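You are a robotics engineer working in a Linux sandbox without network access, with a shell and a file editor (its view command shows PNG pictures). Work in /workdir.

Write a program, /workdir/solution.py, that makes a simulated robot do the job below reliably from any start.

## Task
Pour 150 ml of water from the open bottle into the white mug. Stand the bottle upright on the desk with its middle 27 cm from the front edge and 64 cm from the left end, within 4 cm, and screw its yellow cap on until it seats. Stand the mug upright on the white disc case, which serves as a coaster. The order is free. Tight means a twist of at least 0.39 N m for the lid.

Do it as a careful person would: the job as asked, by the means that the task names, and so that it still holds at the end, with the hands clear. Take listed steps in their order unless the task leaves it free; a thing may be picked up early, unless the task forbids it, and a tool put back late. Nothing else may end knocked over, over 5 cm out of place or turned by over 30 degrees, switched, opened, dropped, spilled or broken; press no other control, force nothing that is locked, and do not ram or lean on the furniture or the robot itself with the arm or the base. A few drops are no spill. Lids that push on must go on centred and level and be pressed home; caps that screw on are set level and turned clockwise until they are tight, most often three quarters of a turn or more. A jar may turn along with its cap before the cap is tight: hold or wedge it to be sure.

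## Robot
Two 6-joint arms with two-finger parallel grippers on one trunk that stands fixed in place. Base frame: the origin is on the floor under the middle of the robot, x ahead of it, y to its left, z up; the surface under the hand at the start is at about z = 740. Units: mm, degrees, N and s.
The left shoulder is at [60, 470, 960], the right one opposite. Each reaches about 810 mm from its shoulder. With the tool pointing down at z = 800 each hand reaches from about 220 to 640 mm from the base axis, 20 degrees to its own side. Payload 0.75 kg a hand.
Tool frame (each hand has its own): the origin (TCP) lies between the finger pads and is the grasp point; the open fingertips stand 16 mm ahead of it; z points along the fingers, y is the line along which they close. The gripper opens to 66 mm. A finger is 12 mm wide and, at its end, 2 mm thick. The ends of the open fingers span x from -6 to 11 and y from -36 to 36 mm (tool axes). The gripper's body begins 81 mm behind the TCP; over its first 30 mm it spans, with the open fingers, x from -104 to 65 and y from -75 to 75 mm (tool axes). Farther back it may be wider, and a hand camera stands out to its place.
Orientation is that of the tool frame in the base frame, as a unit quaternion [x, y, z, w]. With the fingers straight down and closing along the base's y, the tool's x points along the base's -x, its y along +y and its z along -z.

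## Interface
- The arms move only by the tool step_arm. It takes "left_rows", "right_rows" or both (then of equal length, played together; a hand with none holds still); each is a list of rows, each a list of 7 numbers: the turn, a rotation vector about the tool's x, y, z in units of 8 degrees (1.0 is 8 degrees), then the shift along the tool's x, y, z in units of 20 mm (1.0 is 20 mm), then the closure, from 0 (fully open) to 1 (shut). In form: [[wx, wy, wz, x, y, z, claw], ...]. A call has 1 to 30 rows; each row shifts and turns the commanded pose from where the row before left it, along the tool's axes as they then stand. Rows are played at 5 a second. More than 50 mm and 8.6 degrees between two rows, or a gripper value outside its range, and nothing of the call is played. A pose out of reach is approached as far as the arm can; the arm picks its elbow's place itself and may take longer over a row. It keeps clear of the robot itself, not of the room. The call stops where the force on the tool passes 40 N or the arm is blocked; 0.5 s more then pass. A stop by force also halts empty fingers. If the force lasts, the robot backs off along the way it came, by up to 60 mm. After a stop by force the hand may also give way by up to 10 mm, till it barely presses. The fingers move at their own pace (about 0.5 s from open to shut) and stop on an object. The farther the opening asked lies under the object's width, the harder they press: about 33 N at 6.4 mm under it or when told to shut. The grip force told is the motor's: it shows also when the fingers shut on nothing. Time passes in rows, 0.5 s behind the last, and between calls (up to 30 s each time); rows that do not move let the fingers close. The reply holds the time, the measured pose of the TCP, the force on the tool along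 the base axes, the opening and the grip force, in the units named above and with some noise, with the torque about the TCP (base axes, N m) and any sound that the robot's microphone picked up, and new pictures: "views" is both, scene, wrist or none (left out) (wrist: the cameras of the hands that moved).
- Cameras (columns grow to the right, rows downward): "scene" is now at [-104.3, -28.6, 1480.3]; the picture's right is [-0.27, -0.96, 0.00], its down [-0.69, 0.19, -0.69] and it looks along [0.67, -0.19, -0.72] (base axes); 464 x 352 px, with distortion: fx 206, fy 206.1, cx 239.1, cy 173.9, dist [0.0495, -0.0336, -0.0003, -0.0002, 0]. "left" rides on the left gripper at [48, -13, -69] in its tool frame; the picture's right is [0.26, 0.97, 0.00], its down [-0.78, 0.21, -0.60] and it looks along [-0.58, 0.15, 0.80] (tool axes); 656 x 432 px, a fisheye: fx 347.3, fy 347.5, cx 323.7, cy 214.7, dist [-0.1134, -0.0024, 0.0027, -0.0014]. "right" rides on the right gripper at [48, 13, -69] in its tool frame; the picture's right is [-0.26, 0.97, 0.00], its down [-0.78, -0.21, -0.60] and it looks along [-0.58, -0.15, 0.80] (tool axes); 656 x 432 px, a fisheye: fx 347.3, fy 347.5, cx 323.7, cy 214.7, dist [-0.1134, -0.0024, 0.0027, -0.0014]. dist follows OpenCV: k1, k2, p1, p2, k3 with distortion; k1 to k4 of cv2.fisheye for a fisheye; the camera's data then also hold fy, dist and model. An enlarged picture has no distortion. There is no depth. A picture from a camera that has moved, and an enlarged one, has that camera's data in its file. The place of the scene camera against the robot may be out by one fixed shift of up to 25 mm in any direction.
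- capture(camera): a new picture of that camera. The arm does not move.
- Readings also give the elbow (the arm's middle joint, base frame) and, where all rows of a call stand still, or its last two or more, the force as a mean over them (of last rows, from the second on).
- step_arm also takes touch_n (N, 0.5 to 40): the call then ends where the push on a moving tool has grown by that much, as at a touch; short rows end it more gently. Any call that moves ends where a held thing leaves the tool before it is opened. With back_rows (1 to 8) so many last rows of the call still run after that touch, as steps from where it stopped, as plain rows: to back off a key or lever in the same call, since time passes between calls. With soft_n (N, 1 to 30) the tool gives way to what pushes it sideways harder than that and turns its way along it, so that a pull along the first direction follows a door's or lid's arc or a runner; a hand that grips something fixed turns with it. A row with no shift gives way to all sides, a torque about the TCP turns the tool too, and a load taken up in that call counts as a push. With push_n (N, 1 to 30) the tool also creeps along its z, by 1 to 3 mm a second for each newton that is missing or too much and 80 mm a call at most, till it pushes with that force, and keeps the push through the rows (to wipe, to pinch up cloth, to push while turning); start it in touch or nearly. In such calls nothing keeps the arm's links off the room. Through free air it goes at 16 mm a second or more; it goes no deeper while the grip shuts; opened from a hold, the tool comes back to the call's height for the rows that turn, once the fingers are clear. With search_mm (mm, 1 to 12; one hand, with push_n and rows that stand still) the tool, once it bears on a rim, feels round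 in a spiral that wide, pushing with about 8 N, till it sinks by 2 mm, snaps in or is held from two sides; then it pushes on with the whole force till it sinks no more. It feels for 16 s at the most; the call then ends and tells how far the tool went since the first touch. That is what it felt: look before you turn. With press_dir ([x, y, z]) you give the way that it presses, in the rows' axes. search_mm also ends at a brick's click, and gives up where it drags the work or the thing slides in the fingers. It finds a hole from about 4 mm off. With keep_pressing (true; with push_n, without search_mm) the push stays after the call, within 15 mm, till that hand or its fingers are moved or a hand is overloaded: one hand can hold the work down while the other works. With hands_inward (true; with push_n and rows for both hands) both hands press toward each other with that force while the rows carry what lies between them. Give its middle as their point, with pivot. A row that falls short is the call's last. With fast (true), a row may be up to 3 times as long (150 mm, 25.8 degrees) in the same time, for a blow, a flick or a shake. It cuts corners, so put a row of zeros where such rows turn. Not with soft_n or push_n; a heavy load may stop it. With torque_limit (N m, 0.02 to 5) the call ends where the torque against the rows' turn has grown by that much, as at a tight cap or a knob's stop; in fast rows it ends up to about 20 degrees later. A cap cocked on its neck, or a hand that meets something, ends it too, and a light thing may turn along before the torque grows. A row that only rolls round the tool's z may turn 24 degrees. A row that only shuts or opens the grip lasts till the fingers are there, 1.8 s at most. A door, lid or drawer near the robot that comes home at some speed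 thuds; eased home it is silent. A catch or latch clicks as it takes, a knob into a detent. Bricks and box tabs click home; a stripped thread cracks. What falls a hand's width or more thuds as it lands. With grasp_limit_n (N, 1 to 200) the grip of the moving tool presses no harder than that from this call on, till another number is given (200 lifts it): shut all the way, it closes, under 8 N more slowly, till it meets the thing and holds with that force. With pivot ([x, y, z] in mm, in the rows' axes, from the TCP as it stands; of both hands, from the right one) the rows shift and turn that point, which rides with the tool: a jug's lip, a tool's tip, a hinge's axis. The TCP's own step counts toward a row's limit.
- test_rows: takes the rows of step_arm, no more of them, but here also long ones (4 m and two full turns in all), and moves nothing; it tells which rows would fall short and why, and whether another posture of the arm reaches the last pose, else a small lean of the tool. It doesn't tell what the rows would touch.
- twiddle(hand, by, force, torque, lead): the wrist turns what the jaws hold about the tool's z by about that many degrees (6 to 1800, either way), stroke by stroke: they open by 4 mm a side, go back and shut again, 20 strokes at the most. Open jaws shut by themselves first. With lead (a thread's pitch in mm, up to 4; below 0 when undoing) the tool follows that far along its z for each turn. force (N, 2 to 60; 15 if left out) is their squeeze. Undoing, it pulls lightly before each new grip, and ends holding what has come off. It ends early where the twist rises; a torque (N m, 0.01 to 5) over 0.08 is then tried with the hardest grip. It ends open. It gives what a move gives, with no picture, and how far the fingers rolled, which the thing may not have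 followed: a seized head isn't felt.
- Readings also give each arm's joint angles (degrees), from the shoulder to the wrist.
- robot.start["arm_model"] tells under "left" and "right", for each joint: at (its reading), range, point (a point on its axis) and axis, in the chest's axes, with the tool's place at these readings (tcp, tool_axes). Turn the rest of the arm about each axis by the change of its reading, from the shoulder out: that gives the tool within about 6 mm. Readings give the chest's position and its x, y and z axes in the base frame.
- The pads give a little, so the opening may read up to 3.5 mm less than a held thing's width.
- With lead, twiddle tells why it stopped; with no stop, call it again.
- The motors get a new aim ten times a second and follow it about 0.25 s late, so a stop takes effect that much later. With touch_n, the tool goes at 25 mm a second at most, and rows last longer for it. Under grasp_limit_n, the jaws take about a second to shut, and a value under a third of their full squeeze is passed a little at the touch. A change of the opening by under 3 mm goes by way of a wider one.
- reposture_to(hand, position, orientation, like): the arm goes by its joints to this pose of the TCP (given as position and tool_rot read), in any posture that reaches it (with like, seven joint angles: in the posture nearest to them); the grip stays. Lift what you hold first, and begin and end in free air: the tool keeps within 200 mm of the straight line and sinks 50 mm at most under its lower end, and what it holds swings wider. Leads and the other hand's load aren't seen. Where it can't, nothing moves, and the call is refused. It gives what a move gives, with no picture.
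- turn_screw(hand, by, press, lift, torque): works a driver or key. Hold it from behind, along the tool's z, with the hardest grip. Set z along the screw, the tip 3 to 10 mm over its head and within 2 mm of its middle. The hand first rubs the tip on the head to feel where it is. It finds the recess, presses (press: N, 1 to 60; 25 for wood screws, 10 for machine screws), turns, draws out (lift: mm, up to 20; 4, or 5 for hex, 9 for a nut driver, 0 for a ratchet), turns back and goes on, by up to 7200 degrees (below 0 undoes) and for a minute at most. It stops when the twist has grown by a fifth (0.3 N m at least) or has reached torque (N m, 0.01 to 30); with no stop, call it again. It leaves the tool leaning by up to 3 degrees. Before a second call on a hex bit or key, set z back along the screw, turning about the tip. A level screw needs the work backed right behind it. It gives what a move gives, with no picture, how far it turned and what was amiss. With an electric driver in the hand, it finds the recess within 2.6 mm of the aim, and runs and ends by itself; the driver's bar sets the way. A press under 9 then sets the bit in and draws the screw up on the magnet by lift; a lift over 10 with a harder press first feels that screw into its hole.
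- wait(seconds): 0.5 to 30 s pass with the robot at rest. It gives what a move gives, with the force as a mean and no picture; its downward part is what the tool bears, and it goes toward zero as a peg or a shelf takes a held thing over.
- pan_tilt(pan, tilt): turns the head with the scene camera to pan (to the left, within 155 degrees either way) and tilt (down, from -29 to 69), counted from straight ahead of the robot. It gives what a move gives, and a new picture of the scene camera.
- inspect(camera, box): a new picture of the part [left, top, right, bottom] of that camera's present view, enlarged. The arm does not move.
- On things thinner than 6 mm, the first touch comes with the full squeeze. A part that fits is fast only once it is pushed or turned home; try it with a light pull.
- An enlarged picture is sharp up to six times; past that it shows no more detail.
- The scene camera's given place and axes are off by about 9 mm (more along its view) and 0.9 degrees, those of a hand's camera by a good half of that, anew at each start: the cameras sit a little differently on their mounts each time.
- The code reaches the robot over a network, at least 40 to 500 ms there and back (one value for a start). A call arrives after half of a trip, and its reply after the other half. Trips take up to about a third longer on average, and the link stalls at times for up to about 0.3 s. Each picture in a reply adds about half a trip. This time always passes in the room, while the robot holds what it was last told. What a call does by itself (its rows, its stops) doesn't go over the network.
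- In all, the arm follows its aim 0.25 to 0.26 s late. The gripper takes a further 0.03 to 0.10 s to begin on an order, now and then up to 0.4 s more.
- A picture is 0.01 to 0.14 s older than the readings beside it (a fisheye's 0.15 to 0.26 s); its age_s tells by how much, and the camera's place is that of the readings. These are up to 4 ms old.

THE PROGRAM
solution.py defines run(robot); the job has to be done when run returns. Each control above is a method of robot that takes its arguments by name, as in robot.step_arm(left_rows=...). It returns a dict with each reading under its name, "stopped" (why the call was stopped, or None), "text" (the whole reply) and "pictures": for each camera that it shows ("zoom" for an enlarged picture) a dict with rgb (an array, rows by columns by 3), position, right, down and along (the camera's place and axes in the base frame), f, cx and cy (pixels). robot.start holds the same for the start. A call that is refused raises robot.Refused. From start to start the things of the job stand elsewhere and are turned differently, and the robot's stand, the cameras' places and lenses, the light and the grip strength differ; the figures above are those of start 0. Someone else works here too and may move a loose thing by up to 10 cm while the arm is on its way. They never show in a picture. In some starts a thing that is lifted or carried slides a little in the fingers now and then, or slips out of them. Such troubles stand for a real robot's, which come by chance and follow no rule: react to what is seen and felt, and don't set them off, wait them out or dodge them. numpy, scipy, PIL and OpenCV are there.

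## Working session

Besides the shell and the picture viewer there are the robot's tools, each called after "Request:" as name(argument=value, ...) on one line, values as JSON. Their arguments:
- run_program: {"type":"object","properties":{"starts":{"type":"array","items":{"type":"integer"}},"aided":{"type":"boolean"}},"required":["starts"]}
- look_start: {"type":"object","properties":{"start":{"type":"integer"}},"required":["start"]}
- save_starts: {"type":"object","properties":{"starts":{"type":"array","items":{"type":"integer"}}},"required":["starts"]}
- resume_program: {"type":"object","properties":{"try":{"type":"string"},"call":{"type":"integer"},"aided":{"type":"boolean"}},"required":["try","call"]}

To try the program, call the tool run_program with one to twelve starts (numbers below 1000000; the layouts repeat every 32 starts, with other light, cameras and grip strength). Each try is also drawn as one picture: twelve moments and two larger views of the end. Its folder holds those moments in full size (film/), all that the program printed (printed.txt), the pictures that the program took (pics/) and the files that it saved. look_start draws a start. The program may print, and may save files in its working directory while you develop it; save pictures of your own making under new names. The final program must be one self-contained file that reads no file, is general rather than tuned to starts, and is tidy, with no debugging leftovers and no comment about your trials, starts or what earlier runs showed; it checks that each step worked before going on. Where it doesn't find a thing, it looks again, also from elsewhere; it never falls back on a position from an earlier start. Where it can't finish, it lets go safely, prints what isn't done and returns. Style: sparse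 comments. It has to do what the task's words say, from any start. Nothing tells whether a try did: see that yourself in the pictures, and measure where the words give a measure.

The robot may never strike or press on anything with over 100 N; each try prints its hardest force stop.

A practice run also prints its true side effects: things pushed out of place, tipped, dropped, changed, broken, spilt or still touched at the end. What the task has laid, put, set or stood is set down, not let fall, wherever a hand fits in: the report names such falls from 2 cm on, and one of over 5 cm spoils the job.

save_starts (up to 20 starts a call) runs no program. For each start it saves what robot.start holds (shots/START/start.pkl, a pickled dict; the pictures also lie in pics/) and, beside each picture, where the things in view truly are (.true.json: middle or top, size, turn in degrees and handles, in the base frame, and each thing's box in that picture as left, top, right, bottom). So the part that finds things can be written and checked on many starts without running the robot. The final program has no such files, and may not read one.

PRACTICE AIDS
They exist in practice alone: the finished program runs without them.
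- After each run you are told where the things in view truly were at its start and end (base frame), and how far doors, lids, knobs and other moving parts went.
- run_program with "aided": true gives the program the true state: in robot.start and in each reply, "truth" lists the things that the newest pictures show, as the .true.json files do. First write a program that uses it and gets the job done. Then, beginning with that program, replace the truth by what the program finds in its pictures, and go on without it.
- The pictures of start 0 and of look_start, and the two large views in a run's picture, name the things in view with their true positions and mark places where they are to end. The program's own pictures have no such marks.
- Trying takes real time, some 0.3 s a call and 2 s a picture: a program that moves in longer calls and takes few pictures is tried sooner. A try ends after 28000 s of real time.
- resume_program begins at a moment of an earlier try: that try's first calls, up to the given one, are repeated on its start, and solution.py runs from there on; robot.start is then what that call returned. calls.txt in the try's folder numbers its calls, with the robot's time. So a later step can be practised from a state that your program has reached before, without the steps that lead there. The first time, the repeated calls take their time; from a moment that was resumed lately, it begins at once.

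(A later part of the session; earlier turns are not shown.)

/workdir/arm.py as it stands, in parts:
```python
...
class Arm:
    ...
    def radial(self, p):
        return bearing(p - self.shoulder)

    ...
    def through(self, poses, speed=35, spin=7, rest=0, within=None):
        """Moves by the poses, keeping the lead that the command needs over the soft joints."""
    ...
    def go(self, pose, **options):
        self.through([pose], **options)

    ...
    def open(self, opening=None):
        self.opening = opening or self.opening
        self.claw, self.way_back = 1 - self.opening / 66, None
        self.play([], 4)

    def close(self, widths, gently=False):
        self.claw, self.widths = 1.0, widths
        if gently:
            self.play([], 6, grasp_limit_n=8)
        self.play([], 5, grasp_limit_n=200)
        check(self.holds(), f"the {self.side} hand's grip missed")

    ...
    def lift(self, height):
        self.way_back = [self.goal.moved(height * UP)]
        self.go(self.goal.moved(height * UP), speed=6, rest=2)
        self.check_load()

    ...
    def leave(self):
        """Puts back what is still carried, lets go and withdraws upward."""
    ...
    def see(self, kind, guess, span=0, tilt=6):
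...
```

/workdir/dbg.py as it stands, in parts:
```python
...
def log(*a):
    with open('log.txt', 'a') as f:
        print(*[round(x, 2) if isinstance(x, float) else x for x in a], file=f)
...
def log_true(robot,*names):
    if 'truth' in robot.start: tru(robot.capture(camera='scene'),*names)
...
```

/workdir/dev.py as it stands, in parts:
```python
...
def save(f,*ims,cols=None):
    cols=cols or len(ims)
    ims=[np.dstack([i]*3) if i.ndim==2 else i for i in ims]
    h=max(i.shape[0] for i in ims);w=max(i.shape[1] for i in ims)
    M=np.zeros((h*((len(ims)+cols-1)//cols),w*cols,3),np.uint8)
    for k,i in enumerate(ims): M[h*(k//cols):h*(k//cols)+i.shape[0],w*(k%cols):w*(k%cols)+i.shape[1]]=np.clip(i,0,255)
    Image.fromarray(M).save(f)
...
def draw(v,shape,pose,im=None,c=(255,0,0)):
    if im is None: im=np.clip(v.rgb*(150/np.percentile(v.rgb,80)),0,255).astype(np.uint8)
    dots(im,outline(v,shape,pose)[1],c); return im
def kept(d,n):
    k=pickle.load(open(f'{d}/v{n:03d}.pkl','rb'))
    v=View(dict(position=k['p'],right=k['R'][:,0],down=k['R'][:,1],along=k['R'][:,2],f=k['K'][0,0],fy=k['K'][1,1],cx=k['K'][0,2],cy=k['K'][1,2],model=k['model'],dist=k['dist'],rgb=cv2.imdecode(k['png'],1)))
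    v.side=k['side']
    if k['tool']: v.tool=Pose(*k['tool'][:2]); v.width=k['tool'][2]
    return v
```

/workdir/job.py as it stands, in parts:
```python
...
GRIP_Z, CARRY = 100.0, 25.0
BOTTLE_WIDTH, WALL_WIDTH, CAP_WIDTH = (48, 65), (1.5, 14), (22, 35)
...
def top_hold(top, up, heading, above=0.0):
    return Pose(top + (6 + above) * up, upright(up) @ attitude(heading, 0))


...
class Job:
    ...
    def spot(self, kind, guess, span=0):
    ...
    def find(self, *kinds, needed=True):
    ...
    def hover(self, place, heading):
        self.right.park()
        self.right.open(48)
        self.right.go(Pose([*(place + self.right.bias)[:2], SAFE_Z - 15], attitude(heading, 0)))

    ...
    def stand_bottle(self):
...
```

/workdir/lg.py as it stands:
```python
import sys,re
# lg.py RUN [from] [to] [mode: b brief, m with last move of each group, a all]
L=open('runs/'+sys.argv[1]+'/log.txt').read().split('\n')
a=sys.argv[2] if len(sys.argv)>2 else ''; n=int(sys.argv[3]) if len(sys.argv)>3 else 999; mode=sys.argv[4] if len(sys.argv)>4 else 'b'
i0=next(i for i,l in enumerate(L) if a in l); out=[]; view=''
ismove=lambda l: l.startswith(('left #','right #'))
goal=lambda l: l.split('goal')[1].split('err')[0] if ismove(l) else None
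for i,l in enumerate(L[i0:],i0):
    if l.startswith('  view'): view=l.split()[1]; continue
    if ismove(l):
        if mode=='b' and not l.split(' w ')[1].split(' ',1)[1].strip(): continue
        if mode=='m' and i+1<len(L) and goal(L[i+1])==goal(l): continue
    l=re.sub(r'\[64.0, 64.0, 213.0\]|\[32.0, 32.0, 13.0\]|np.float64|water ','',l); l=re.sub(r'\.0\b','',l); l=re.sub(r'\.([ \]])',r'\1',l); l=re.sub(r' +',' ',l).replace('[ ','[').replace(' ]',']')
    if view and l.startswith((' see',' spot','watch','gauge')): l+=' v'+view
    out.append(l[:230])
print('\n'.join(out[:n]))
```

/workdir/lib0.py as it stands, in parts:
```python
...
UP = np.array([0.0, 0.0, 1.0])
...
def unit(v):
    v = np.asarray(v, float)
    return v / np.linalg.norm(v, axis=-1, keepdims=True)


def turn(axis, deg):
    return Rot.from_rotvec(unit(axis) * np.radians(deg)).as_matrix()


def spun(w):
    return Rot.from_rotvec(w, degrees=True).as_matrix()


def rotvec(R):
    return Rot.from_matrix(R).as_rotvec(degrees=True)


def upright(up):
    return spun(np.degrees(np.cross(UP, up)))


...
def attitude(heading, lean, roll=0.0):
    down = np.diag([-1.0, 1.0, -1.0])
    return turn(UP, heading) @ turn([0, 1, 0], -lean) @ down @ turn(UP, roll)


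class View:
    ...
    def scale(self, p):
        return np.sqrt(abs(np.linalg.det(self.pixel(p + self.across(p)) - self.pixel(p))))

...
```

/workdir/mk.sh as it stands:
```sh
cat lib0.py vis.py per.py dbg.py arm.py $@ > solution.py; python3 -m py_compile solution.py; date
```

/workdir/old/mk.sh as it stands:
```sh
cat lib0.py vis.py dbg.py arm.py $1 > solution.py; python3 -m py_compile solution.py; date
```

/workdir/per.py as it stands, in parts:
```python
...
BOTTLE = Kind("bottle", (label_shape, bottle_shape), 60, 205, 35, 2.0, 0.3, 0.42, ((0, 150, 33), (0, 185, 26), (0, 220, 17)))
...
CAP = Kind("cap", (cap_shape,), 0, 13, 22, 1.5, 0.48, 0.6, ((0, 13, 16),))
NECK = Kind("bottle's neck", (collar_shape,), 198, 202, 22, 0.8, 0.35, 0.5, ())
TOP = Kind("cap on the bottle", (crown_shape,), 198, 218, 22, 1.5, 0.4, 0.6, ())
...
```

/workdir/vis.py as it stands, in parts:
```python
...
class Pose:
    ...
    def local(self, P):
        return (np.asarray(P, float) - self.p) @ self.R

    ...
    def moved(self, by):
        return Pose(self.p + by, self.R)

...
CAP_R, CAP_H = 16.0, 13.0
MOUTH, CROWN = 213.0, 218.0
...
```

```bash
cd /workdir; for r in 018_start1 018_start2; do python3 lg.py $r '===== pour' 400 b | grep -A1 '^watch\|^dose\|^gauge' | grep -v '^--\|^place\|^ see\|^ spot' | cut -c1-150; echo; done; python3 lg.py 018_start2 '===== close_bottle' 75 m | sed -n 19,75p | cut -c1-200
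```

```text
watch 0.51 ring off [6.9 5.7 0] tilt 55.76 56.68 rim 0.59 [-0.3 0.1 0.5] level 39.43 0.1 v60
 TRUE bottle [534, 61, 858] -74 57 [768, 947]
watch 0.51 ring off [6.2 7.4 0] tilt 67.93 69.33 rim 0.67 [-0.8 0.1 0.6] level 47.97 0.11 v61
 TRUE bottle [534, 49, 864] -82 69 [791, 937]
dose 81.61 79.46
 TRUE bottle [535, 48, 874] -103 81 [821, 928]
watch 0.54 ring off [7.1 7.7 0] tilt 68.02 69.18 rim 0.61 [-0.8 0.3 0.9] level 46.07 0.11 v62
 TRUE bottle [535, 47, 868] -82 70 [795, 940]
dose 82.81 80.79
 TRUE bottle [534, 49, 879] -106 82 [828, 930]
watch 0.53 ring off [6.5 7.9 0] tilt 68.14 69.46 rim 0.67 [-0.3 0.2 0.4] level 41.83 0.08 v63
 TRUE bottle [536, 47, 872] -81 70 [800, 944]
dose 84.01 82.04
 TRUE bottle [535, 48, 882] -110 84 [833, 931]
watch 0.56 ring off [7.6 7.4 0] tilt 68.27 68.95 rim 0.58 [-0.2 -0.1 0.4] level 35.21 0.99 v64
 TRUE bottle [536, 47, 873] -81 70 [801, 945]
dose 85.2 83.39
 TRUE bottle [535, 49, 886] -115 85 [840, 932]
watch 0.54 ring off [7.7 7.5 0] tilt 68.21 69.03 rim 0.62 [-0.9 0.3 1.2] level 40.18 0.94 v65
 TRUE bottle [537, 47, 875] -81 70 [803, 947]
dose 85.48 84.02
 TRUE bottle [535, 50, 888] -117 85 [842, 933]
watch 0.53 ring off [7.2 7.2 0] tilt 68.57 69.27 rim 0.6 [-1.5 0.4 1.6] level 44.42 0.84 v66
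 TRUE bottle [537, 48, 878] -81 70 [807, 949]
gauge 44.25 0.96 v69
===== close_bottle

watch 0.59 ring off [1.2 -1.3 0] tilt 57.08 57.75 rim 0.61 [1.1 0.6 -1.1] level 49.06 0.03 v41
 TRUE bottle [465, 89, 863] 89 58 [769, 956]
watch 0.54 ring off [0.9 -0.1 0] tilt 69.19 70.37 rim 0.62 [0.2 0.2 -0.2] level 53.41 0.05 v42
 TRUE bottle [472, 84, 873] 78 70 [796, 950]
dose 81.83 81.49
 TRUE bottle [473, 84, 885] 60 82 [829, 942]
watch 0.57 ring off [1.2 -0.1 0] tilt 69.59 70.39 rim 0.63 [-0.3 -0.1 0.6] level 26.96 0.05 v43
 TRUE bottle [474, 83, 876] 78 70 [800, 953]
dose 83.03 82.7
 TRUE bottle [473, 85, 889] 58 83 [834, 944]
watch 0.57 ring off [0.5 -0.5 0] tilt 69.72 70.84 rim 0.63 [0.6 0.3 -0.7] level 31.19 0.74 v44
 TRUE bottle [475, 83, 878] 78 70 [802, 954]
dose 84.95 84.61
 TRUE bottle [474, 85, 892] 54 85 [841, 943]
watch 0.57 ring off [0.6 0.1 0] tilt 69.87 70.87 rim 0.64 [0.8 0.7 -1.1] level 42.91 0.82 v45
 TRUE bottle [474, 83, 878] 78 70 [802, 954]
gauge 42.76 0.98 v48
===== close_bottle

 spot bottle [354 -13.8 726] 0.43 v61
bias left [1.9 -28.5 -2]
 TRUE bottle [351, -41, 847] 129 0 [740, 953]
right #173 t 333.1 goal [400 -470 1100] err [-0.4 0.5 -6.1] [0 0.9 0] F [-8 0 -6] q [0 -3 87 0 97 0] w 48.1 
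right #174 t 335.9 goal [320.5 -202.6 1040] err [-2.5 -6.2 -4.1] [-0.8 0.8 -0.5] F [-9 -8 -4] q [45 2 92 0 87 0] w 48.1 
 spot cap [324.3 -178.4 702.4] 0.83 v62
right #176 t 340.7 goal [320.5 -202.6 833.7] err [-1 -0.9 -0.2] [-0.2 0.2 -0.1] F [0 3 7] q [46 17 114 0 50 0] w 48.1 
 see cap [311.2 -197.3 727.9] [-0.1 -0] 0.4 in tool [0.8 10 92.5] v63
right #179 t 346.8 goal [311.1 -197.3 781.9] err [-0.2 -0.8 -0.4] [-0 0.1 -0.1] F [1 -1 6] q [47 24 116 0 40 2] w 48.1 
 see cap [311.4 -199.4 735.9] [0.3 0.1] 0.82 in tool [0.6 -1.5 32.3] v64
right #182 t 351 goal [311.6 -199.4 769.9] err [-0.3 -0.4 -0.8] [-0.1 -0.1 -0.2] F [-2 -1 5] q [47 26 116 0 39 1] w 48.1 
 see cap [311.4 -199.4 736.3] [0.6 0.4] 0.77 in tool [-0.8 -0.1 19.3] v65
right #188 t 360.4 goal [311.7 -199.3 756.3] err [-1.7 -2.6 0.1] [-0.6 0.8 1.4] F [2 2 2] q [47 28 115 1 38 -1] w 47.7 stops so far: 1, the hardest at 40 N | stopped in row 3 (right hand): the force o
MISSED the right arm stopped: stopped in row 3 (right hand): the force on the tool passed its limit at 40 N (the readings are from after the stop); the commanded pose is now the measured one
 TRUE bottle [352, -42, 847] 129 0 [740, 953]
 TRUE mug [533, 3, 798] [116, 78, 95] 162 0 [750, 845] [[482, 20, 806]]
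 TRUE lid [310, -200, 746] -90 0 [740, 753]
right #190 t 362.8 goal [310 -201.9 756.4] err [0 0 0] [0.1 -0.1 -0.2] F [2 1 2] q [47 28 115 1 38 -1] w 47.7 stops so far: 1, the hardest at 40 N
right #191 t 367.2 goal [310 -201.9 836.4] err [-2.9 -3.3 -10.2] [-1 1.1 -0.3] F [-0 -0 -11] q [47 18 114 1 51 -1] w 48 stops so far: 1, the hardest at 40 N
right #192 t 371.2 goal [310 -201.9 1055] err [1 2.2 -11.4] [-1.1 0.9 -0.1] F [1 2 -7] q [47 4 88 0 91 -0] w 48 stops so far: 1, the hardest at 40 N
right #193 t 373.2 goal [400 -470 1100] err [3.4 1.3 -14.6] [0 2.5 0.2] F [2 1 -7] q [0 -1 87 0 97 0] w 48 stops so far: 1, the hardest at 40 N
left #194 t 375.2 goal [348.4 -42.3 835.4] err [0.8 -2.1 2.5] [-0.4 -0.3 -0.3] F [-1 1 -1] q [56 43 107 -19 -48 10] w 65.9 stops so far: 1, the hardest at 40 N
left #195 t 379.3 goal [348.4 -42.3 915.4] err [1 -3 -8.9] [0.4 0.2 -0.5] F [5 -10 -11] q [56 32 108 -22 -39 15] w 65.9 stops so far: 1, the hardest at 40 N
left #196 t 382.3 goal [348.4 -42.3 1055] err [1.7 -4 -16.3] [1.4 0.7 -0.4] F [-2 1 -10] q [56 20 107 -24 -38 19] w 65.9 stops so far: 1, the hardest at 40 N
left #197 t 384.4 goal [515.5 406 1060] err [3.3 -2.4 -15.4] [0.2 2.2 -0.3] F [15 -3 -4] q [8 -2 136 -0 -42 0] w 65.9 stops so far: 1, the hardest at 40 N
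===== close_bottle
 spot bottle [348.5 -14.7 733.5] 0.5 v67
 spot mug [542.9 25.7 746.3] 0.86 v68
 spot cap on the bottle [353.4 -15.1 727.6] 0.44 v69
 spot cap [323.3 -177.9 704.1] 0.76 v71
left #204 t 392.1 goal [515.5 406 1060] err [2.1 -0.9 -15.7] [0.1 2.2 -0.2] F [10 -2 -5] q [8 -2 137 -0 -42 0] w 65.9 stops so far: 1, the hardest at 40 N
left #205 t 395.5 goal [316 50.3 1050.7] err [-0.3 4.4 -8.1] [0.9 0.4 0.7] F [-8 10 2] q [51 4 130 -27 -46 19] w 65.9 stops so far: 1, the hardest at 40 N
 spot bottle [348.2 -14.3 733.8] 0.54 v72
 spot mug [542.9 25.8 746.2] 0.88 v73
left #208 t 400.4 goal [317.8 45.2 855.7] err [-3.6 4.2 -7.9] [1 0.6 0.3] F [-4 6 10] q [51 34 130 -21 -63 6] w 65.9 stops so far: 1, the hardest at 40 N
 see bottle [342.8 -41.6 729.9] [1.8 -2.4] 0.53 in tool [-105.4 -1.9 85.4] v74
left #211 t 405.2 goal [326.8 9.7 850.1] err [-0.7 1.3 -4.1] [0.6 0.2 0.1] F [-7 9 6] q [54 36 121 -20 -54 9] w 65.9 stops so far: 1, the hardest at 40 N
 see bottle [345 -40.5 731.2] [1.5 -2.5] 0.56 in tool [-102.5 0.3 41.2] v75
left #214 t 412.1 goal [349.6 -48.5 903.4] err [-0.3 -0.1 -5.2] [0.5 0.3 -0.2] F [-7 13 4] q [56 33 108 -23 -39 16] w 65.9 stops so far: 1, the hardest at 40 N
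left #215 t 415 goal [348.8 -47.1 871.4] err [0 -0.9 -1.8] [0.6 0.4 0] F [-5 10 8] q [56 38 107 -21 -43 13] w 65.9 stops so far: 1, the hardest at 40 N
 see bottle [348 -38.4 733.1] [1.3 -2.6] 0.54 in tool [-67 1.6 -16.1] v76
left #220 t 425.3 goal [350.5 -43.5 835.4] err [1.2 -0.7 -0.6] [0.1 -0.3 0.2] F [-4 6 6] q [56 43 106 -20 -48 10] w 59.1 stops so far: 1, the hardest at 40 N
 see bottle [351.8 -43.4 733.6] [1 -1.5] 0.43 in tool [-102.2 0.9 -18.5] v77
 spot bottle [354.5 -14.5 729.8] 0.45 v78
bias left [1.2 -28.2 -1.7]
 TRUE bottle [354, -42, 847] 130 0 [740, 953]
right #224 t 429.4 goal [400 -470 1100] err [1.6 0.4 -7.6] [0 1.4 0.1] F [2 1 0] q [0 -2 86 0 97 0] w 48 stops so far: 1, the hardest at 40 N
right #225 t 432.1 goal [320.5 -202.5 1040] err [-1.7 -4.4 -3.5] [-0.8 0.7 -0.4] F [-9 -9 -4] q [46 3 91 -0 87 0] w 48 stops so far: 1, the hardest at 40 N
 spot cap [323 -177.9 704.5] 0.73 v79
right #227 t 436.9 goal [320.5 -202.5 833.7] err [0 -0.8 0.1] [-0.3 0 -0.1] F [1 1 7] q [46 17 113 -0 50 0] w 48 stops so far: 1, the hardest at 40 N
 see cap [311.5 -197.7 728] [0.1 -0.4] 0.44 in tool [2.1 10.4 92.8] v80
right #229 t 441.4 goal [311.6 -198.1 782] err [-0.8 -0.9 -0.2] [-0.1 0.1 -0.1] F [2 2 6] q [47 24 116 1 40 1] w 48 stops so far: 1, the hardest at 40 N
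 see cap [311.2 -199.2 736.2] [0.3 -0.2] 0.82 in tool [-0.1 -1 32.5] v81
right #233 t 447.3 goal [311.4 -199.3 770.2] err [-0.6 -0.8 -1.2] [-0.3 0.3 0.2] F [-6 -6 3] q [47 26 116 1 39 0] w 48 stops so far: 1, the hardest at 40 N
 see cap [311.4 -199.3 736.5] [0.6 0.2] 0.79 in tool [-1.2 -0.2 19.6] v82
right #236 t 452.6 goal [311.6 -199.2 756.5] err [-1.9 1.1 0] [0.2 -0.1 0.4] F [-9 -6 7] q [47 28 116 0 37 1] w 30.6 stops so far: 1, the hardest at 40 N
 TRUE lid [308, -198, 747] -89 0 [740, 753]
```

```bash
cd /workdir && sed -i 's/    l=re.sub(r.\\\[64.0/    l=re.sub(r"stops so far: \\d+, the hardest at \\d+ N","",l)\n&/' lg.py && python3 lg.py 018_start2 'right #236' 30 m | cut -c1-260; echo; python3 lg.py 018_start1 '===== close_bottle' 150 m | sed -n 19,150p | cut -c1-170 | grep -v 'TRUE bottle' | head -90
```

```text
right #236 t 452.6 goal [311.6 -199.2 756.5] err [-1.9 1.1 0] [0.2 -0.1 0.4] F [-9 -6 7] q [47 28 116 0 37 1] w 30.6 
 TRUE lid [308, -198, 747] -89 0 [740, 753]
right #238 t 455.7 goal [311.6 -199.2 781.5] err [-4.9 -5.4 -15.2] [-1.6 1.1 0.1] F [2 2 -11] q [47 26 116 0 40 1] w 30.5 
 see cap [306.7 -204.7 747] [2.7 2.4] 0.67 in tool [-0.8 -0.5 6.3] v83
right #240 t 462.2 goal [363.9 -46.9 1007] err [2 1.1 -6.3] [-0.2 0.1 -0.1] F [-14 -21 -8] q [54 37 46 0 98 -0] w 30.5 
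 see bottle's neck [352.3 -43.6 741.7] [0.5 0.1] 0.75 in tool [4 10.2 57] v84
right #246 t 472.3 goal [354.1 -43.7 992] err [0.3 1 -1.6] [-0.1 0.1 -0.1] F [8 10 -3] q [55 35 51 0 94 1] w 30.5 
 TRUE bottle [355, -43, 847] 130 0 [740, 953]
 TRUE lid [354, -43, 981] -82 1 [974, 987]
 see bottle's neck [352.2 -43.1 742.9] [0.5 0] 0.56 in tool [0.1 -0.6 46.1] v85
right #249 t 476 goal [353.8 -43.4 980.1] err [0.1 -0.1 1.2] [0 -0.2 -0.1] F [16 24 4] q [55 35 54 0 92 1] w 30.5 
 TRUE bottle [355, -43, 847] 130 0 [740, 953]
 TRUE lid [353, -44, 971] -82 1 [965, 978]
 see bottle's neck [352.4 -43 742.6] [0.5 -0.1] 0.57 in tool [-0.7 -0.5 36.8] v86
right #252 t 487.6 goal [353.8 -43.4 980.1] err [-0.5 -0.1 -17.2] [3.1 -2.6 -0.2] F [-2 -3 -0] q [56 31 63 -0 82 1] w 30.5 the right tool went since the first touch: [-0.1, 0.6, -6.3] | | stopped in row 5 (right hand): it sank and
MISSED the right arm stopped: stopped in row 5 (right hand): it sank and bears again, or is held from two sides; the commanded pose is now the measured one
 TRUE bottle [354, -43, 847] 130 0 [740, 953]
 TRUE mug [533, 3, 798] [116, 78, 95] 162 0 [750, 845] [[482, 20, 806]]
 TRUE lid [353, -43, 953] -82 1 [946, 960]
right #257 t 506.4 goal [311.6 -199.2 781.5] err [0.9 1.7 -25.4] [0.5 -0.4 0.1] F [-1 -1 15] q [47 28 116 0 36 1] w 30.5 
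right #258 t 509.1 goal [312.5 -197.5 756.1] err [0.3 -0.2 0.1] [0.1 0 0.3] F [-2 -2 1] q [47 28 116 1 36 0] w 48.5 
right #259 t 513.3 goal [312.5 -197.5 836.1] err [-5.2 -5.9 -18.4] [-1.8 1.9 -0.1] F [1 -0 -10] q [47 19 114 1 49 1] w 48.5 
right #260 t 517.3 goal [312.5 -197.5 1055] err [0.2 0.1 -19.9] [-1.7 1.8 -0.1] F [2 2 -7] q [47 4 90 0 88 1] w 48.5 
right #261 t 519.4 goal [400 -470 1100] err [3 1.6 -15.4] [0 2.3 0.2] F [2 0 -8] q [0 -1 87 0 97 0] w 48.5 
left #262 t 521.3 goal [350.5 -43.5 835.4] err [0.6 -2.4 -1] [-0.4 -0.5 0] F [-2 1 -1] q [56 44 106 -20 -48 10] w 66.1 
left #263 t 525.4 goal [350.5 -43.5 915.4] err [1.1 -3.1 -13.6] [0.6 0.1 -0.2] F [7 -12 -11] q [56 33 108 -24 -39 16] w 66.1 
left #264 t 528.5 goal [350.5 -43.5 1055] err [2.2 -4.5 -19.9] [1.4 0.5 0.2] F [-0 1 -10] q [56 20 106 -25 -38 20] w 66.1 
left #265 t 530.6 goal [515.5 406 1060] err [3.7 -2.6 -15.1] [0.3 1.9 -0.3] F [14 -4 -4] q [8 -2 136 -0 -42 0] w 66.1 


 see bottle [485.9 -121.3 742.7] [-2.4 -0.3] 0.51 in tool [-102.8 -1.1 -17] v81
 spot bottle [477.2 -123 741.3] 0.4 v82
bias right [10.2 1.6 -0.3]
right #221 t 332.8 goal [479.1 -123.4 869.7] err [-0.8 -0.8 -21.9] [-1.2 1.3 0] F [9 6 -16] q [29 39 116 -36 -57 14] w 58.4 
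 see bottle [482.8 -123.6 746.1] [-1.3 0.3] 0.55 in tool [-102.5 -1 -18.4] v83
right #223 t 335.8 goal [452.1 -115.4 868.5] err [0.5 -2.1 -20.2] [-1.5 1.1 0] F [8 5 -16] q [42 35 123 2 -55 -3] w 58.4 
 see bottle [455.9 -121.3 746.6] [-0.6 2.6] 0.57 in tool [-102.6 -0.8 -18.4] v84
right #227 t 342.1 goal [452.1 -115.4 858.5] err [1.7 -0.6 -16.2] [-0.2 -0.5 0.1] F [-6 -5 7] q [42 38 122 2 -59 -3] w 58.4 
right #228 t 343.7 goal [453.8 -116 842.3] err [0.1 -0.3 -1.5] [-0.1 -0 -0.1] F [-4 -4 6] q [42 38 122 2 -59 -3] w 66.3 
right #229 t 347.6 goal [453.8 -116 922.3] err [0.7 0.3 -16.9] [-0.8 1.1 -0.1] F [6 6 -10] q [42 25 124 2 -47 -3] w 66.3 
right #230 t 350 goal [453.8 -116 1055] err [0.8 0.4 -20.5] [-1.4 1.5 -0] F [-0 -0 -10] q [42 10 123 2 -40 -2] w 66.3 
right #231 t 351.5 goal [515.6 -405.9 1060] err [3.2 2 -15] [-0.2 1.9 0.4] F [13 4 -2] q [8 -2 136 -0 -42 0] w 66.3 
 spot bottle [451.3 -114.3 741.9] 0.58 v86
left #236 t 357.9 goal [515.6 406.1 1060] err [2.4 1.4 -8.7] [0.2 1.4 -0] F [8 -1 1] q [8 -3 136 -0 -42 0] w 65.9 
left #237 t 361.1 goal [394.8 -30.9 1057.5] err [0.2 4 -8.6] [1.1 0.6 0.4] F [-8 12 0] q [56 19 106 0 -34 -0] w 65.9 
 spot bottle [451.3 -114.1 741.9] 0.6 v87
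 spot mug [613.2 -57.1 750.8] 0.64 v88
left #240 t 364.8 goal [397.8 -35.4 862.5] err [-1.7 4.2 -8.4] [1 0.6 0.2] F [-6 10 8] q [56 42 105 0 -46 -0] w 65.9 
 see bottle [432.9 -107.2 741.4] [-1.6 -1.2] 0.75 in tool [-106.8 -19.1 65.1] v89
left #243 t 368.2 goal [396.5 -60.1 858.9] err [-0.3 1 -5.1] [0.6 0.3 0] F [-6 11 8] q [58 44 99 4 -43 -4] w 65.9 
 see bottle [434.2 -107.3 741.9] [-1.7 -1.1] 0.71 in tool [-103.1 0.9 43.4] v90
left #249 t 377.4 goal [429.3 -111 914.2] err [0.9 -0.3 -4.1] [0.1 -0 0.1] F [0 -0 -0] q [58 45 82 5 -28 -6] w 65.9 
left #253 t 383.9 goal [430.2 -110.4 882.3] err [1.3 -0.1 2.2] [-0.2 -0.2 0.3] F [-6 11 8] q [58 49 82 5 -31 -6] w 65.9 
 see bottle [438.8 -105.1 741.5] [-1.9 -1.5] 0.67 in tool [-60.9 2.3 -9.8] v91
left #258 t 392.5 goal [435.5 -108.2 843.9] err [-0.1 -0.6 -0.1] [0.1 -0.3 -0.4] F [-7 8 5] q [57 54 80 2 -34 -4] w 57.9 
 see bottle [435.7 -106 740.8] [-1 -1.2] 0.5 in tool [-100.8 1.5 -18.1] v92
 spot bottle [469.1 -116.3 726.6] 0.41 v93
bias left [-18.1 7 -2.1]
right #263 t 398.5 goal [400.1 -469.9 1100] err [0.4 0.6 -8.6] [-0.2 1.1 0.2] F [-6 2 -7] q [0 -3 87 -0 97 0] w 48.2 
right #264 t 400.5 goal [379.1 -259.1 1040] err [-2.5 -4.3 -5.4] [-0.6 0.8 -0.3] F [-11 -7 -5] q [33 4 90 0 87 -0] w 48.2 
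 spot cap [386.4 -270.1 716.2] 0.86 v94
right #266 t 404.5 goal [379.1 -259.1 836.7] err [-1 -0.2 -0.2] [-0.1 0.2 0] F [2 2 6] q [34 18 111 0 51 -0] w 48.2 
 see cap [358.2 -247.4 736.4] [0.4 -0.5] 0.77 in tool [9.4 20.9 86.9] v95
right #268 t 408.3 goal [358.6 -247.9 790.4] err [0.2 -1.1 -0.3] [-0.3 0.1 0.2] F [4 1 6] q [36 23 115 1 42 2] w 48.2 
 see cap [360.7 -249.5 736.5] [1 -0.5] 0.71 in tool [-2 -1.6 40.1] v96
right #271 t 411.9 goal [361.3 -249.8 770.5] err [-0.4 -0.1 -2] [-0.1 0.3 0] F [-6 -2 5] q [36 26 115 2 40 1] w 48.2 
 see cap [361.2 -250.1 737.7] [1.2 -0.5] 0.68 in tool [-0.9 -0.9 17.7] v97
right #274 t 416 goal [361.6 -250.2 757.7] err [1.5 0.5 0.2] [0.1 -0.1 0] F [-3 -1 8] q [35 28 114 2 38 0] w 30.2 
 TRUE lid [360, -250, 747] -90 0 [740, 753]
right #276 t 418.2 goal [361.6 -250.2 782.7] err [-3 -2.6 -13.1] [-0.6 1.3 0.2] F [4 2 -9] q [35 27 114 2 41 0] w 30.2 
 see cap [356.9 -253.9 749.6] [2.7 0.4] 0.59 in tool [0.7 -0.4 6.8] v98
right #280 t 426.6 goal [466.8 -113.5 1010.7] err [0.1 0 -8.3] [-0.3 0.7 -0] F [27 22 9] q [41 45 31 1 106 -1] w 30.2 
 see bottle's neck [438.9 -102.1 745.9] [1.2 -0.6] 0.66 in tool [10 21.5 54.8] v99
right #284 t 432.9 goal [444.9 -103.4 996.9] err [-0.4 0.2 -1.9] [-0.1 0.1 0.3] F [-1 -1 -8] q [43 40 42 1 99 1] w 30.2 
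 TRUE lid [443, -103, 983] -84 1 [976, 990]
 see bottle's neck [438.8 -101.1 744] [1.2 -0.5] 0.56 in tool [-0.3 0.1 49.1] v100
right #287 t 435.4 goal [444.6 -102 982] err [0.2 0.5 0.8] [0 -0.3 -0.2] F [22 21 6] q [43 39 46 1 96 2] w 30.2 
 TRUE lid [444, -102, 971] -84 1 [964, 978]
 see bottle's neck [439.2 -101.7 743.7] [1.3 -0.4] 0.54 in tool [1.4 -0.6 36.8] v101
right #290 t 454.5 goal [444.6 -102 982] err [-3.8 -2.9 -10.9] [2.5 -2.9 0.5] F [10 13 14] q [43 34 57 1 86 1] w 30.2 the right tool went since the first touch: [-3, -3.2
sunk 5.73
 TRUE lid [440, -105, 959] -83 4 [951, 967]
right #293 t 457.7 goal [440.8 -104.9 971.1] err [0.5 -5.3 -6.1] [-0.8 0.8 -0.5] F [1 2 4] q [43 34 58 1 86 1] w 48.3 
right #295 t 461.8 goal [440.8 -104.9 996.1] err [0.2 -7 -8.9] [-1.3 1.4 -1.2] F [-15 -13 -6] q [43 34 53 1 91 -154] w 48.3 
right #299 t 466.9 goal [444.6 -103.3 992.7] err [0.3 0.2 -3.4] [-0.3 0.4 -0.1] F [5 4 4] q [43 40 43 1 98 -155] w 48.3 
 see cap on the bottle [437.5 -104 740.9] [1.1 0.2] 0.35 in tool [-3.2 -0.7 30.1] v102
right #306 t 477.1 goal [441.9 -103.1 965.9] err [0.5 0.1 0.8] [0 -0.4 0.1] F [17 16 2] q [44 38 50 0 92 -130] w 29.8 
twist 25 0.04
 TRUE lid [440, -101, 955] -111 38 [938, 972]
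right #308 t 478.9 goal [441.9 -103.1 965.9] err [0.2 0.4 0.7] [0.1 -0.4 0.2] F [5 5 -0] q [44 38 50 0 92 -105] w 29.8 
twist 50 -0
 TRUE lid [440, -99, 955] -136 39 [938, 972]
right #310 t 480.7 goal [441.9 -103.1 965.9] err [0.3 1 1.3] [0.1 -0.4 0.3] F [12 11 1] q [44 38 50 0 92 -80] w 29.8 
twist 75 0.05
 TRUE lid [442, -97, 955] -161 39 [938, 972]
right #312 t 482.7 goal [441.9 -103.1 965.9] err [0.4 1.4 1.5] [0.2 -0.6 -0] F [4 5 0] q [44 38 50 0 92 -54] w 29.8 
twist 100 0.1
 TRUE lid [443, -96, 955] 174 39 [938, 973]
right #314 t 484.6 goal [441.9 -103.1 965.9] err [0.5 0.9 4] [0.3 -0.6 0.2] F [13 14 3] q [44 38 50 0 92 -30] w 29.8 
twist 125 0.06
 TRUE lid [445, -97, 958] 149 38 [940, 975]
right #316 t 486.4 goal [441.9 -103.1 965.9] err [0.7 0.8 6.2] [0.3 -0.7 0.3] F [-9 -7 -8] q [44 38 50 0 93 -5] w 29.8 
twist 150 0.03
 TRUE lid [447, -98, 960] 124 37 [943, 977]
right #318 t 488.2 goal [441.9 -103.1 965.9] err [1.2 0.4 6.6] [0.3 -0.8 0] F [7 5 -0] q [44 38 50 0 93 20] w 29.8 
twist 175 0.02
 TRUE lid [448, -100, 961] 98 35 [944, 978]
right #320 t 490.1 goal [441.9 -103.1 965.9] err [2.2 -0.3 2.6] [0.2 -0.9 -0] F [13 12 0] q [44 38 50 0 92 45] w 29.8 
twist 200 0.05
 TRUE lid [450, -102, 957] 73 34 [940, 973]
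right #322 t 491.9 goal [441.9 -103.1 965.9] err [2.6 -0.7 3] [0.3 -0.9 0.1] F [7 5 -2] q [44 38 50 0 92 70] w 29.8 
twist 225 0.04
 TRUE lid [449, -104, 957] 48 34 [941, 974]
right #324 t 493.7 goal [441.9 -103.1 965.9] err [2.5 -1.2 3.4] [0.2 -0.9 0] F [13 10 1] q [44 38 50 0 92 95] w 29.8 
twist 250 0.02
 TRUE lid [448, -106, 958] 23 34 [942, 974]
right #326 t 495.5 goal [441.9 -103.1 965.9] err [2.6 -1.4 3.8] [0.2 -0.8 0.2] F [2 0 -4] q [44 38 50 0 92 120] w 29.8 
twist 275 0.01
 TRUE lid [447, -107, 958] -1 34 [942, 974]
right #328 t 497.5 goal [441.9 -103.1 965.9] err [1.5 -1 5.5] [0.2 -0.7 -0.2] F [-7 -8 -7] q [44 38 50 0 92 145] w 29.8 
```

```bash
cd /workdir && cat > t19.py <<'E'
from dev import *
ims=[]
for d,n,sh,p,up in (('018_start2',82,cap_shape,[311.4,-199.3,736.5],[.6,.2]),('018_start2',83,cap_shape,[306.7,-204.7,747],[2.7,2.4]),('018_start2',86,collar_shape,[352.4,-43,742.6],[.5,-.1]),('018_start1',97,cap_shape,[361.2,-250.1,737.7],[1.2,-.5]),('018_start1',101,collar_shape,[439.2,-101.7,743.7],[1.3,-.4]),('018_start1',102,crown_shape,[437.5,-104,740.9],[1.1,.2])):
    v=kept('runs/'+d,n); pose=Pose(p,upright(unit([up[0]/57.3,up[1]/57.3,1])))
    im=draw(v,sh,pose); ims.append(im); print(im.shape,v.scale(pose.p+(200 if n in(86,101,102) else 0)*UP))
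save('pics/m.png',*ims,cols=3)
E
python3 t19.py; python3 lg.py 018_start1 'right #284' 16 a | cut -c1-420
```

```text
(656, 656, 3) 11.84705497785142
(656, 656, 3) 11.127482180848384
(656, 656, 3) 15.339689612749845
(656, 656, 3) 11.128739775395701
(656, 656, 3) 13.527882830734855
(656, 656, 3) 8.618554493687903
right #284 t 432.9 goal [444.9 -103.4 996.9] err [-0.4 0.2 -1.9] [-0.1 0.1 0.3] F [-1 -1 -8] q [43 40 42 1 99 1] w 30.2 
 TRUE bottle [445, -103, 847] -78 0 [740, 953]
 TRUE lid [443, -103, 983] -84 1 [976, 990]
 see bottle's neck [438.8 -101.1 744] [1.2 -0.5] 0.56 in tool [-0.3 0.1 49.1] v100
right #287 t 435.4 goal [444.6 -102 982] err [0.2 0.5 0.8] [0 -0.3 -0.2] F [22 21 6] q [43 39 46 1 96 2] w 30.2 
 TRUE bottle [445, -103, 847] -78 0 [740, 953]
 TRUE lid [444, -102, 971] -84 1 [964, 978]
 see bottle's neck [439.2 -101.7 743.7] [1.3 -0.4] 0.54 in tool [1.4 -0.6 36.8] v101
right #290 t 454.5 goal [444.6 -102 982] err [-3.8 -2.9 -10.9] [2.5 -2.9 0.5] F [10 13 14] q [43 34 57 1 86 1] w 30.2 the right tool went since the first touch: [-3, -3.2, -0.3]
sunk 5.73
 TRUE bottle [444, -103, 847] -79 0 [740, 953]
 TRUE lid [440, -105, 959] -83 4 [951, 967]
right #292 t 456.3 goal [440.8 -104.9 971.1] err [0.5 -5.1 -5.6] [-0.7 0.9 -0.5] F [2 3 4] q [43 34 58 1 86 1] w 48.3 
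right #293 t 457.7 goal [440.8 -104.9 971.1] err [0.5 -5.3 -6.1] [-0.8 0.8 -0.5] F [1 2 4] q [43 34 58 1 86 1] w 48.3 
right #294 t 459.4 goal [440.8 -104.9 996.1] err [-0.9 -6.8 -9.8] [-1.1 1.2 -0.5] F [-17 -16 -7] q [43 34 54 1 90 1] w 48.3 
right #295 t 461.8 goal [440.8 -104.9 996.1] err [0.2 -7 -8.9] [-1.3 1.4 -1.2] F [-15 -13 -6] q [43 34 53 1 91 -154] w 48.3 
```

View /workdir/pics/m.png

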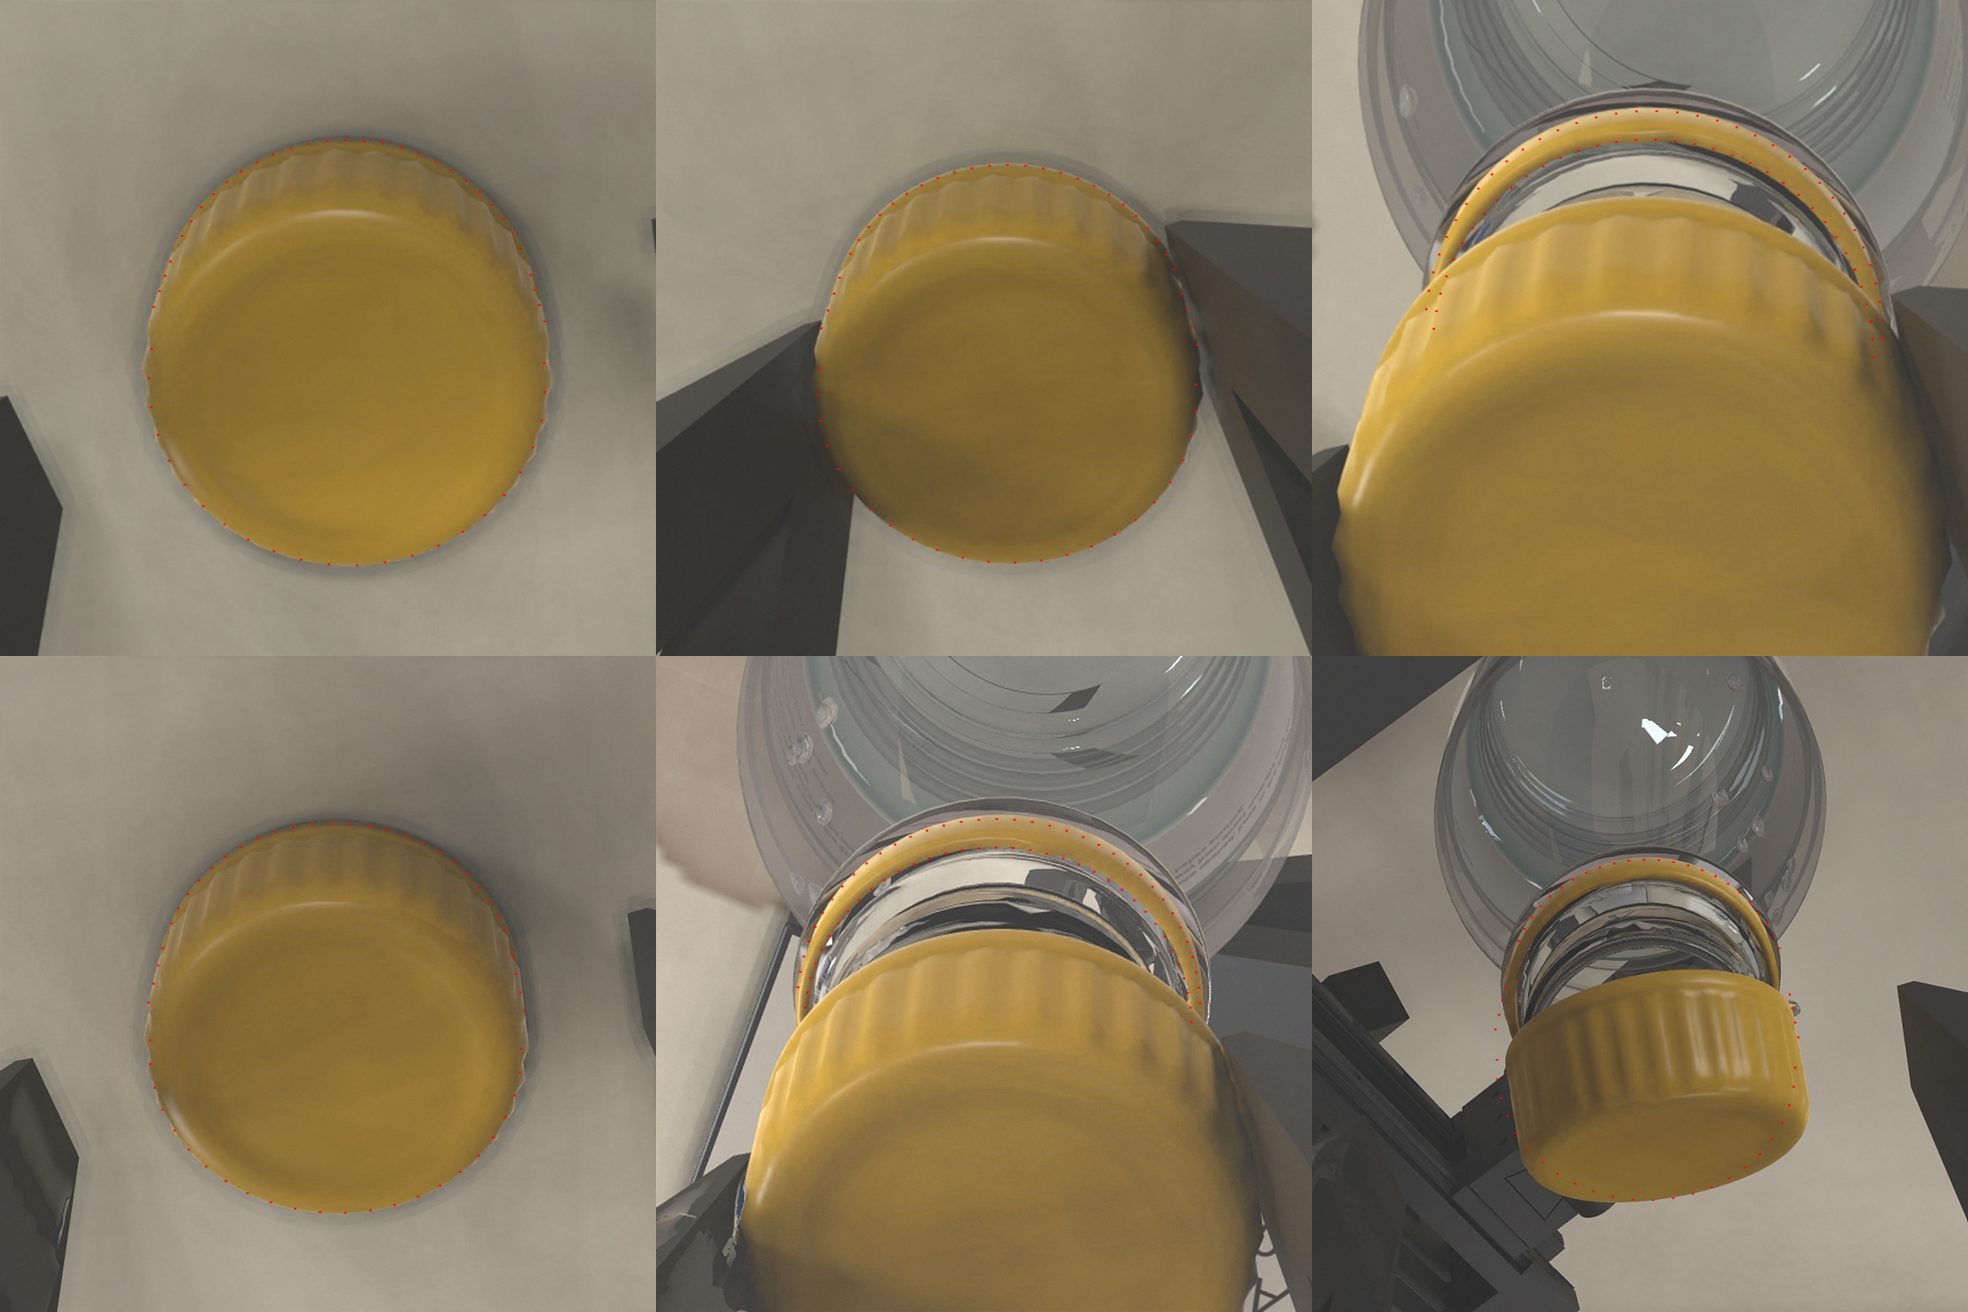

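```bash
cd /workdir && grep -n "^26[0-5] " runs/018_start1/calls.txt; python3 lg.py 018_start1 'bias left' 5 a | cut -c1-120; cat > x1.py <<'E'
class X(Job):
    def set_cap(self, hold):
        arm = self.right
        cap = Pose(self.at[CAP].p + arm.bias)
        h0 = arm.radial(cap.p)
        self.hover(self.at[CAP].p, h0)
        thing, span = cap, 40
        for above, within in ((75, 5), (35, 2), (18, 1.5)):
            arm.go(top_hold(thing(CAP_H * UP), thing.up, h0, above), speed=15 if above > 50 else 5, within=within)
            thing, span = arm.see(CAP, thing, span, 3), 5
        g = arm.goal
        for rolls in ((-75,), (-150,), (-60, 75), (150,), (75, 0)):
            arm.through([Pose(g.p, g.R @ turn(UP, a)) for a in rolls], spin=15, rest=4)
            log('ROLL', rolls[-1]); arm.see(CAP, thing, 6, 3)
        arm.go(top_hold(thing(CAP_H * UP), thing.up, h0, 3), speed=3, within=1.5)
        arm.close(CAP_WIDTH)
        log_true(self.robot, 'lid')
        up = thing.up
        arm.lift(CARRY)
        inside = arm.pose.local(arm.see(CAP, arm.pose * Pose([0, 0, CAP_H + 7], turn([1, 0, 0], 180)), 6).p)
        log('inside', inside)
        neck = Pose(self.at[BOTTLE].p + arm.bias, upright(up))
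        R0 = upright(up) @ attitude(arm.radial(neck.p), 0)
        def over(gap, roll=0):
            R = R0 @ turn(UP, roll)
            return Pose(neck((MOUTH + gap) * UP) - R @ inside, R)
        arm.through([Pose([*arm.goal.p[:2], over(40).p[2]], arm.goal.R), over(35)], speed=18, within=5)
        neck = arm.see(NECK, neck, 25, 1)
        arm.go(over(8), speed=3, within=1.5)
        neck = arm.see(NECK, neck, 5, 1)
        log_true(self.robot, 'lid', 'bottle')
        for rolls in ((75,), (150,), (60, -75), (-150,)):
            arm.through([over(8, a) for a in rolls], spin=15, rest=4)
            log('ROLL', rolls[-1]); seen = arm.see(NECK, neck, 6, 1)
            log_true(self.robot, 'lid', 'bottle')
        for gap in (4, 0, -3, -6, -9, -12, -15):
            if gap > -6:
                neck = seen
            d, w = arm.goal.p - arm.pose.p, rotvec(arm.goal.R @ arm.pose.R.T)
            arm.aim = Pose(arm.aim.p, arm.aim.R)
            old = arm.goal
            arm.goal = Pose(old.p - np.clip(d * [0.7, 0.7, 0], -1.5, 1.5), spun(-0.5 * w) @ old.R)
            arm.go(over(gap, -150), speed=2, rest=3)
            log('GAP', gap, 'read', arm.pose(inside) - neck(MOUTH * UP))
            try:
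                seen = arm.see(NECK, neck, 0, 1)
            except Missed:
                pass
            log_true(self.robot, 'lid', 'bottle')
        for roll in range(-125, 160, 25):
            arm.go(over(-15, roll), spin=5)
            log('twist', roll + 150, float(-arm.twist)); log_true(self.robot, 'lid', 'bottle')
            if abs(arm.twist) > 0.6:
                break
        arm.open()
        arm.go(arm.goal.moved(30 * UP), speed=5, rest=3)
        arm.see(TOP, neck, 8, 3)
        arm.leave(); self.left.leave()
        self.find(BOTTLE); self.spot(TOP, self.at[BOTTLE])
        log_true(self.robot, 'lid', 'bottle')
        self.stand_bottle()
        log_true(self.robot, 'lid', 'bottle')
        raise SystemExit
Job = X
TRIES = 1
TAPE = ('018_start1', 262)
E
sed -i 's/raise SystemExit/raise Missed("end")/' x1.py; sh mk.sh job.py x1.py
```

```text
260:260 393.0 s inspect
261:261 393.2 s capture
262:262 396.8 s reposture_to
263:263 398.5 s step_arm
264:264 400.5 s step_arm
265:265 400.6 s inspect
bias left [-18.1 7 -2.1]
 TRUE bottle [444, -102, 847] -77 0 [740, 953]
right #262 t 396.8 goal [400.1 -469.9 1100] err [0.3 0.5 -9.7] [-0.2 1.1 0.2] F [-6 0 -8] q [0 -3 87 -0 97 0] w 66.3 
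right #263 t 398.5 goal [400.1 -469.9 1100] err [0.4 0.6 -8.6] [-0.2 1.1 0.2] F [-6 2 -7] q [0 -3 87 -0 97 0] w 48.2 
right #264 t 400.5 goal [379.1 -259.1 1040] err [-2.5 -4.3 -5.4] [-0.6 0.8 -0.3] F [-11 -7 -5] q [33 4 90 0 87 -0] w 48.
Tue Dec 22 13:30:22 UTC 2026
```

Request:
resume_program(try="018_start1", call=262, aided=true)

```text
start 1: the program ran to its end; ended at 555 s after 104 calls; force stops 0; side effects: none; picture: runs/019_start1/film.png
truly, at the start (base frame, mm): water bottle middle [455.0, -94.0, 846.0], turned -3.0 degrees; mug middle [452.0, 26.0, 787.0], turned 88.0 degrees; left desk end top [515.0, -155.0, 740.0], turned -90.0 degrees; sealed white disc case middle [590.0, -50.0, 745.0], turned -90.0 degrees; lid middle [360.0, -250.0, 746.0], turned -90.0 degrees; sponge middle [638.0, -260.0, 756.0]
truly, at the end (base frame, mm): water bottle middle [444.0, -104.0, 846.0], turned -84.0 degrees; mug middle [608.0, -29.0, 798.0], turned 73.0 degrees; left desk end top [515.0, -155.0, 740.0], turned -90.0 degrees; sealed white disc case middle [592.0, -50.0, 745.0], turned -90.0 degrees; microfibre cloth middle [651.0, 279.0, 743.0], its own corners [[474.0, 437.0, 743.0], [495.0, 114.0, 744.0], [817.0, 128.0, 743.0], [797.0, 450.0, 745.0]], 100% lying open; keyboard middle [515.0, -500.0, 753.0], turned -88.0 degrees; lid middle [444.0, -104.0, 950.0], turned 154.0 degrees
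close_bottle: the right arm stopped: right hand out of reach, approached as far as the arm can
Not done: screwing the cap on; standing the bottle in its place
```

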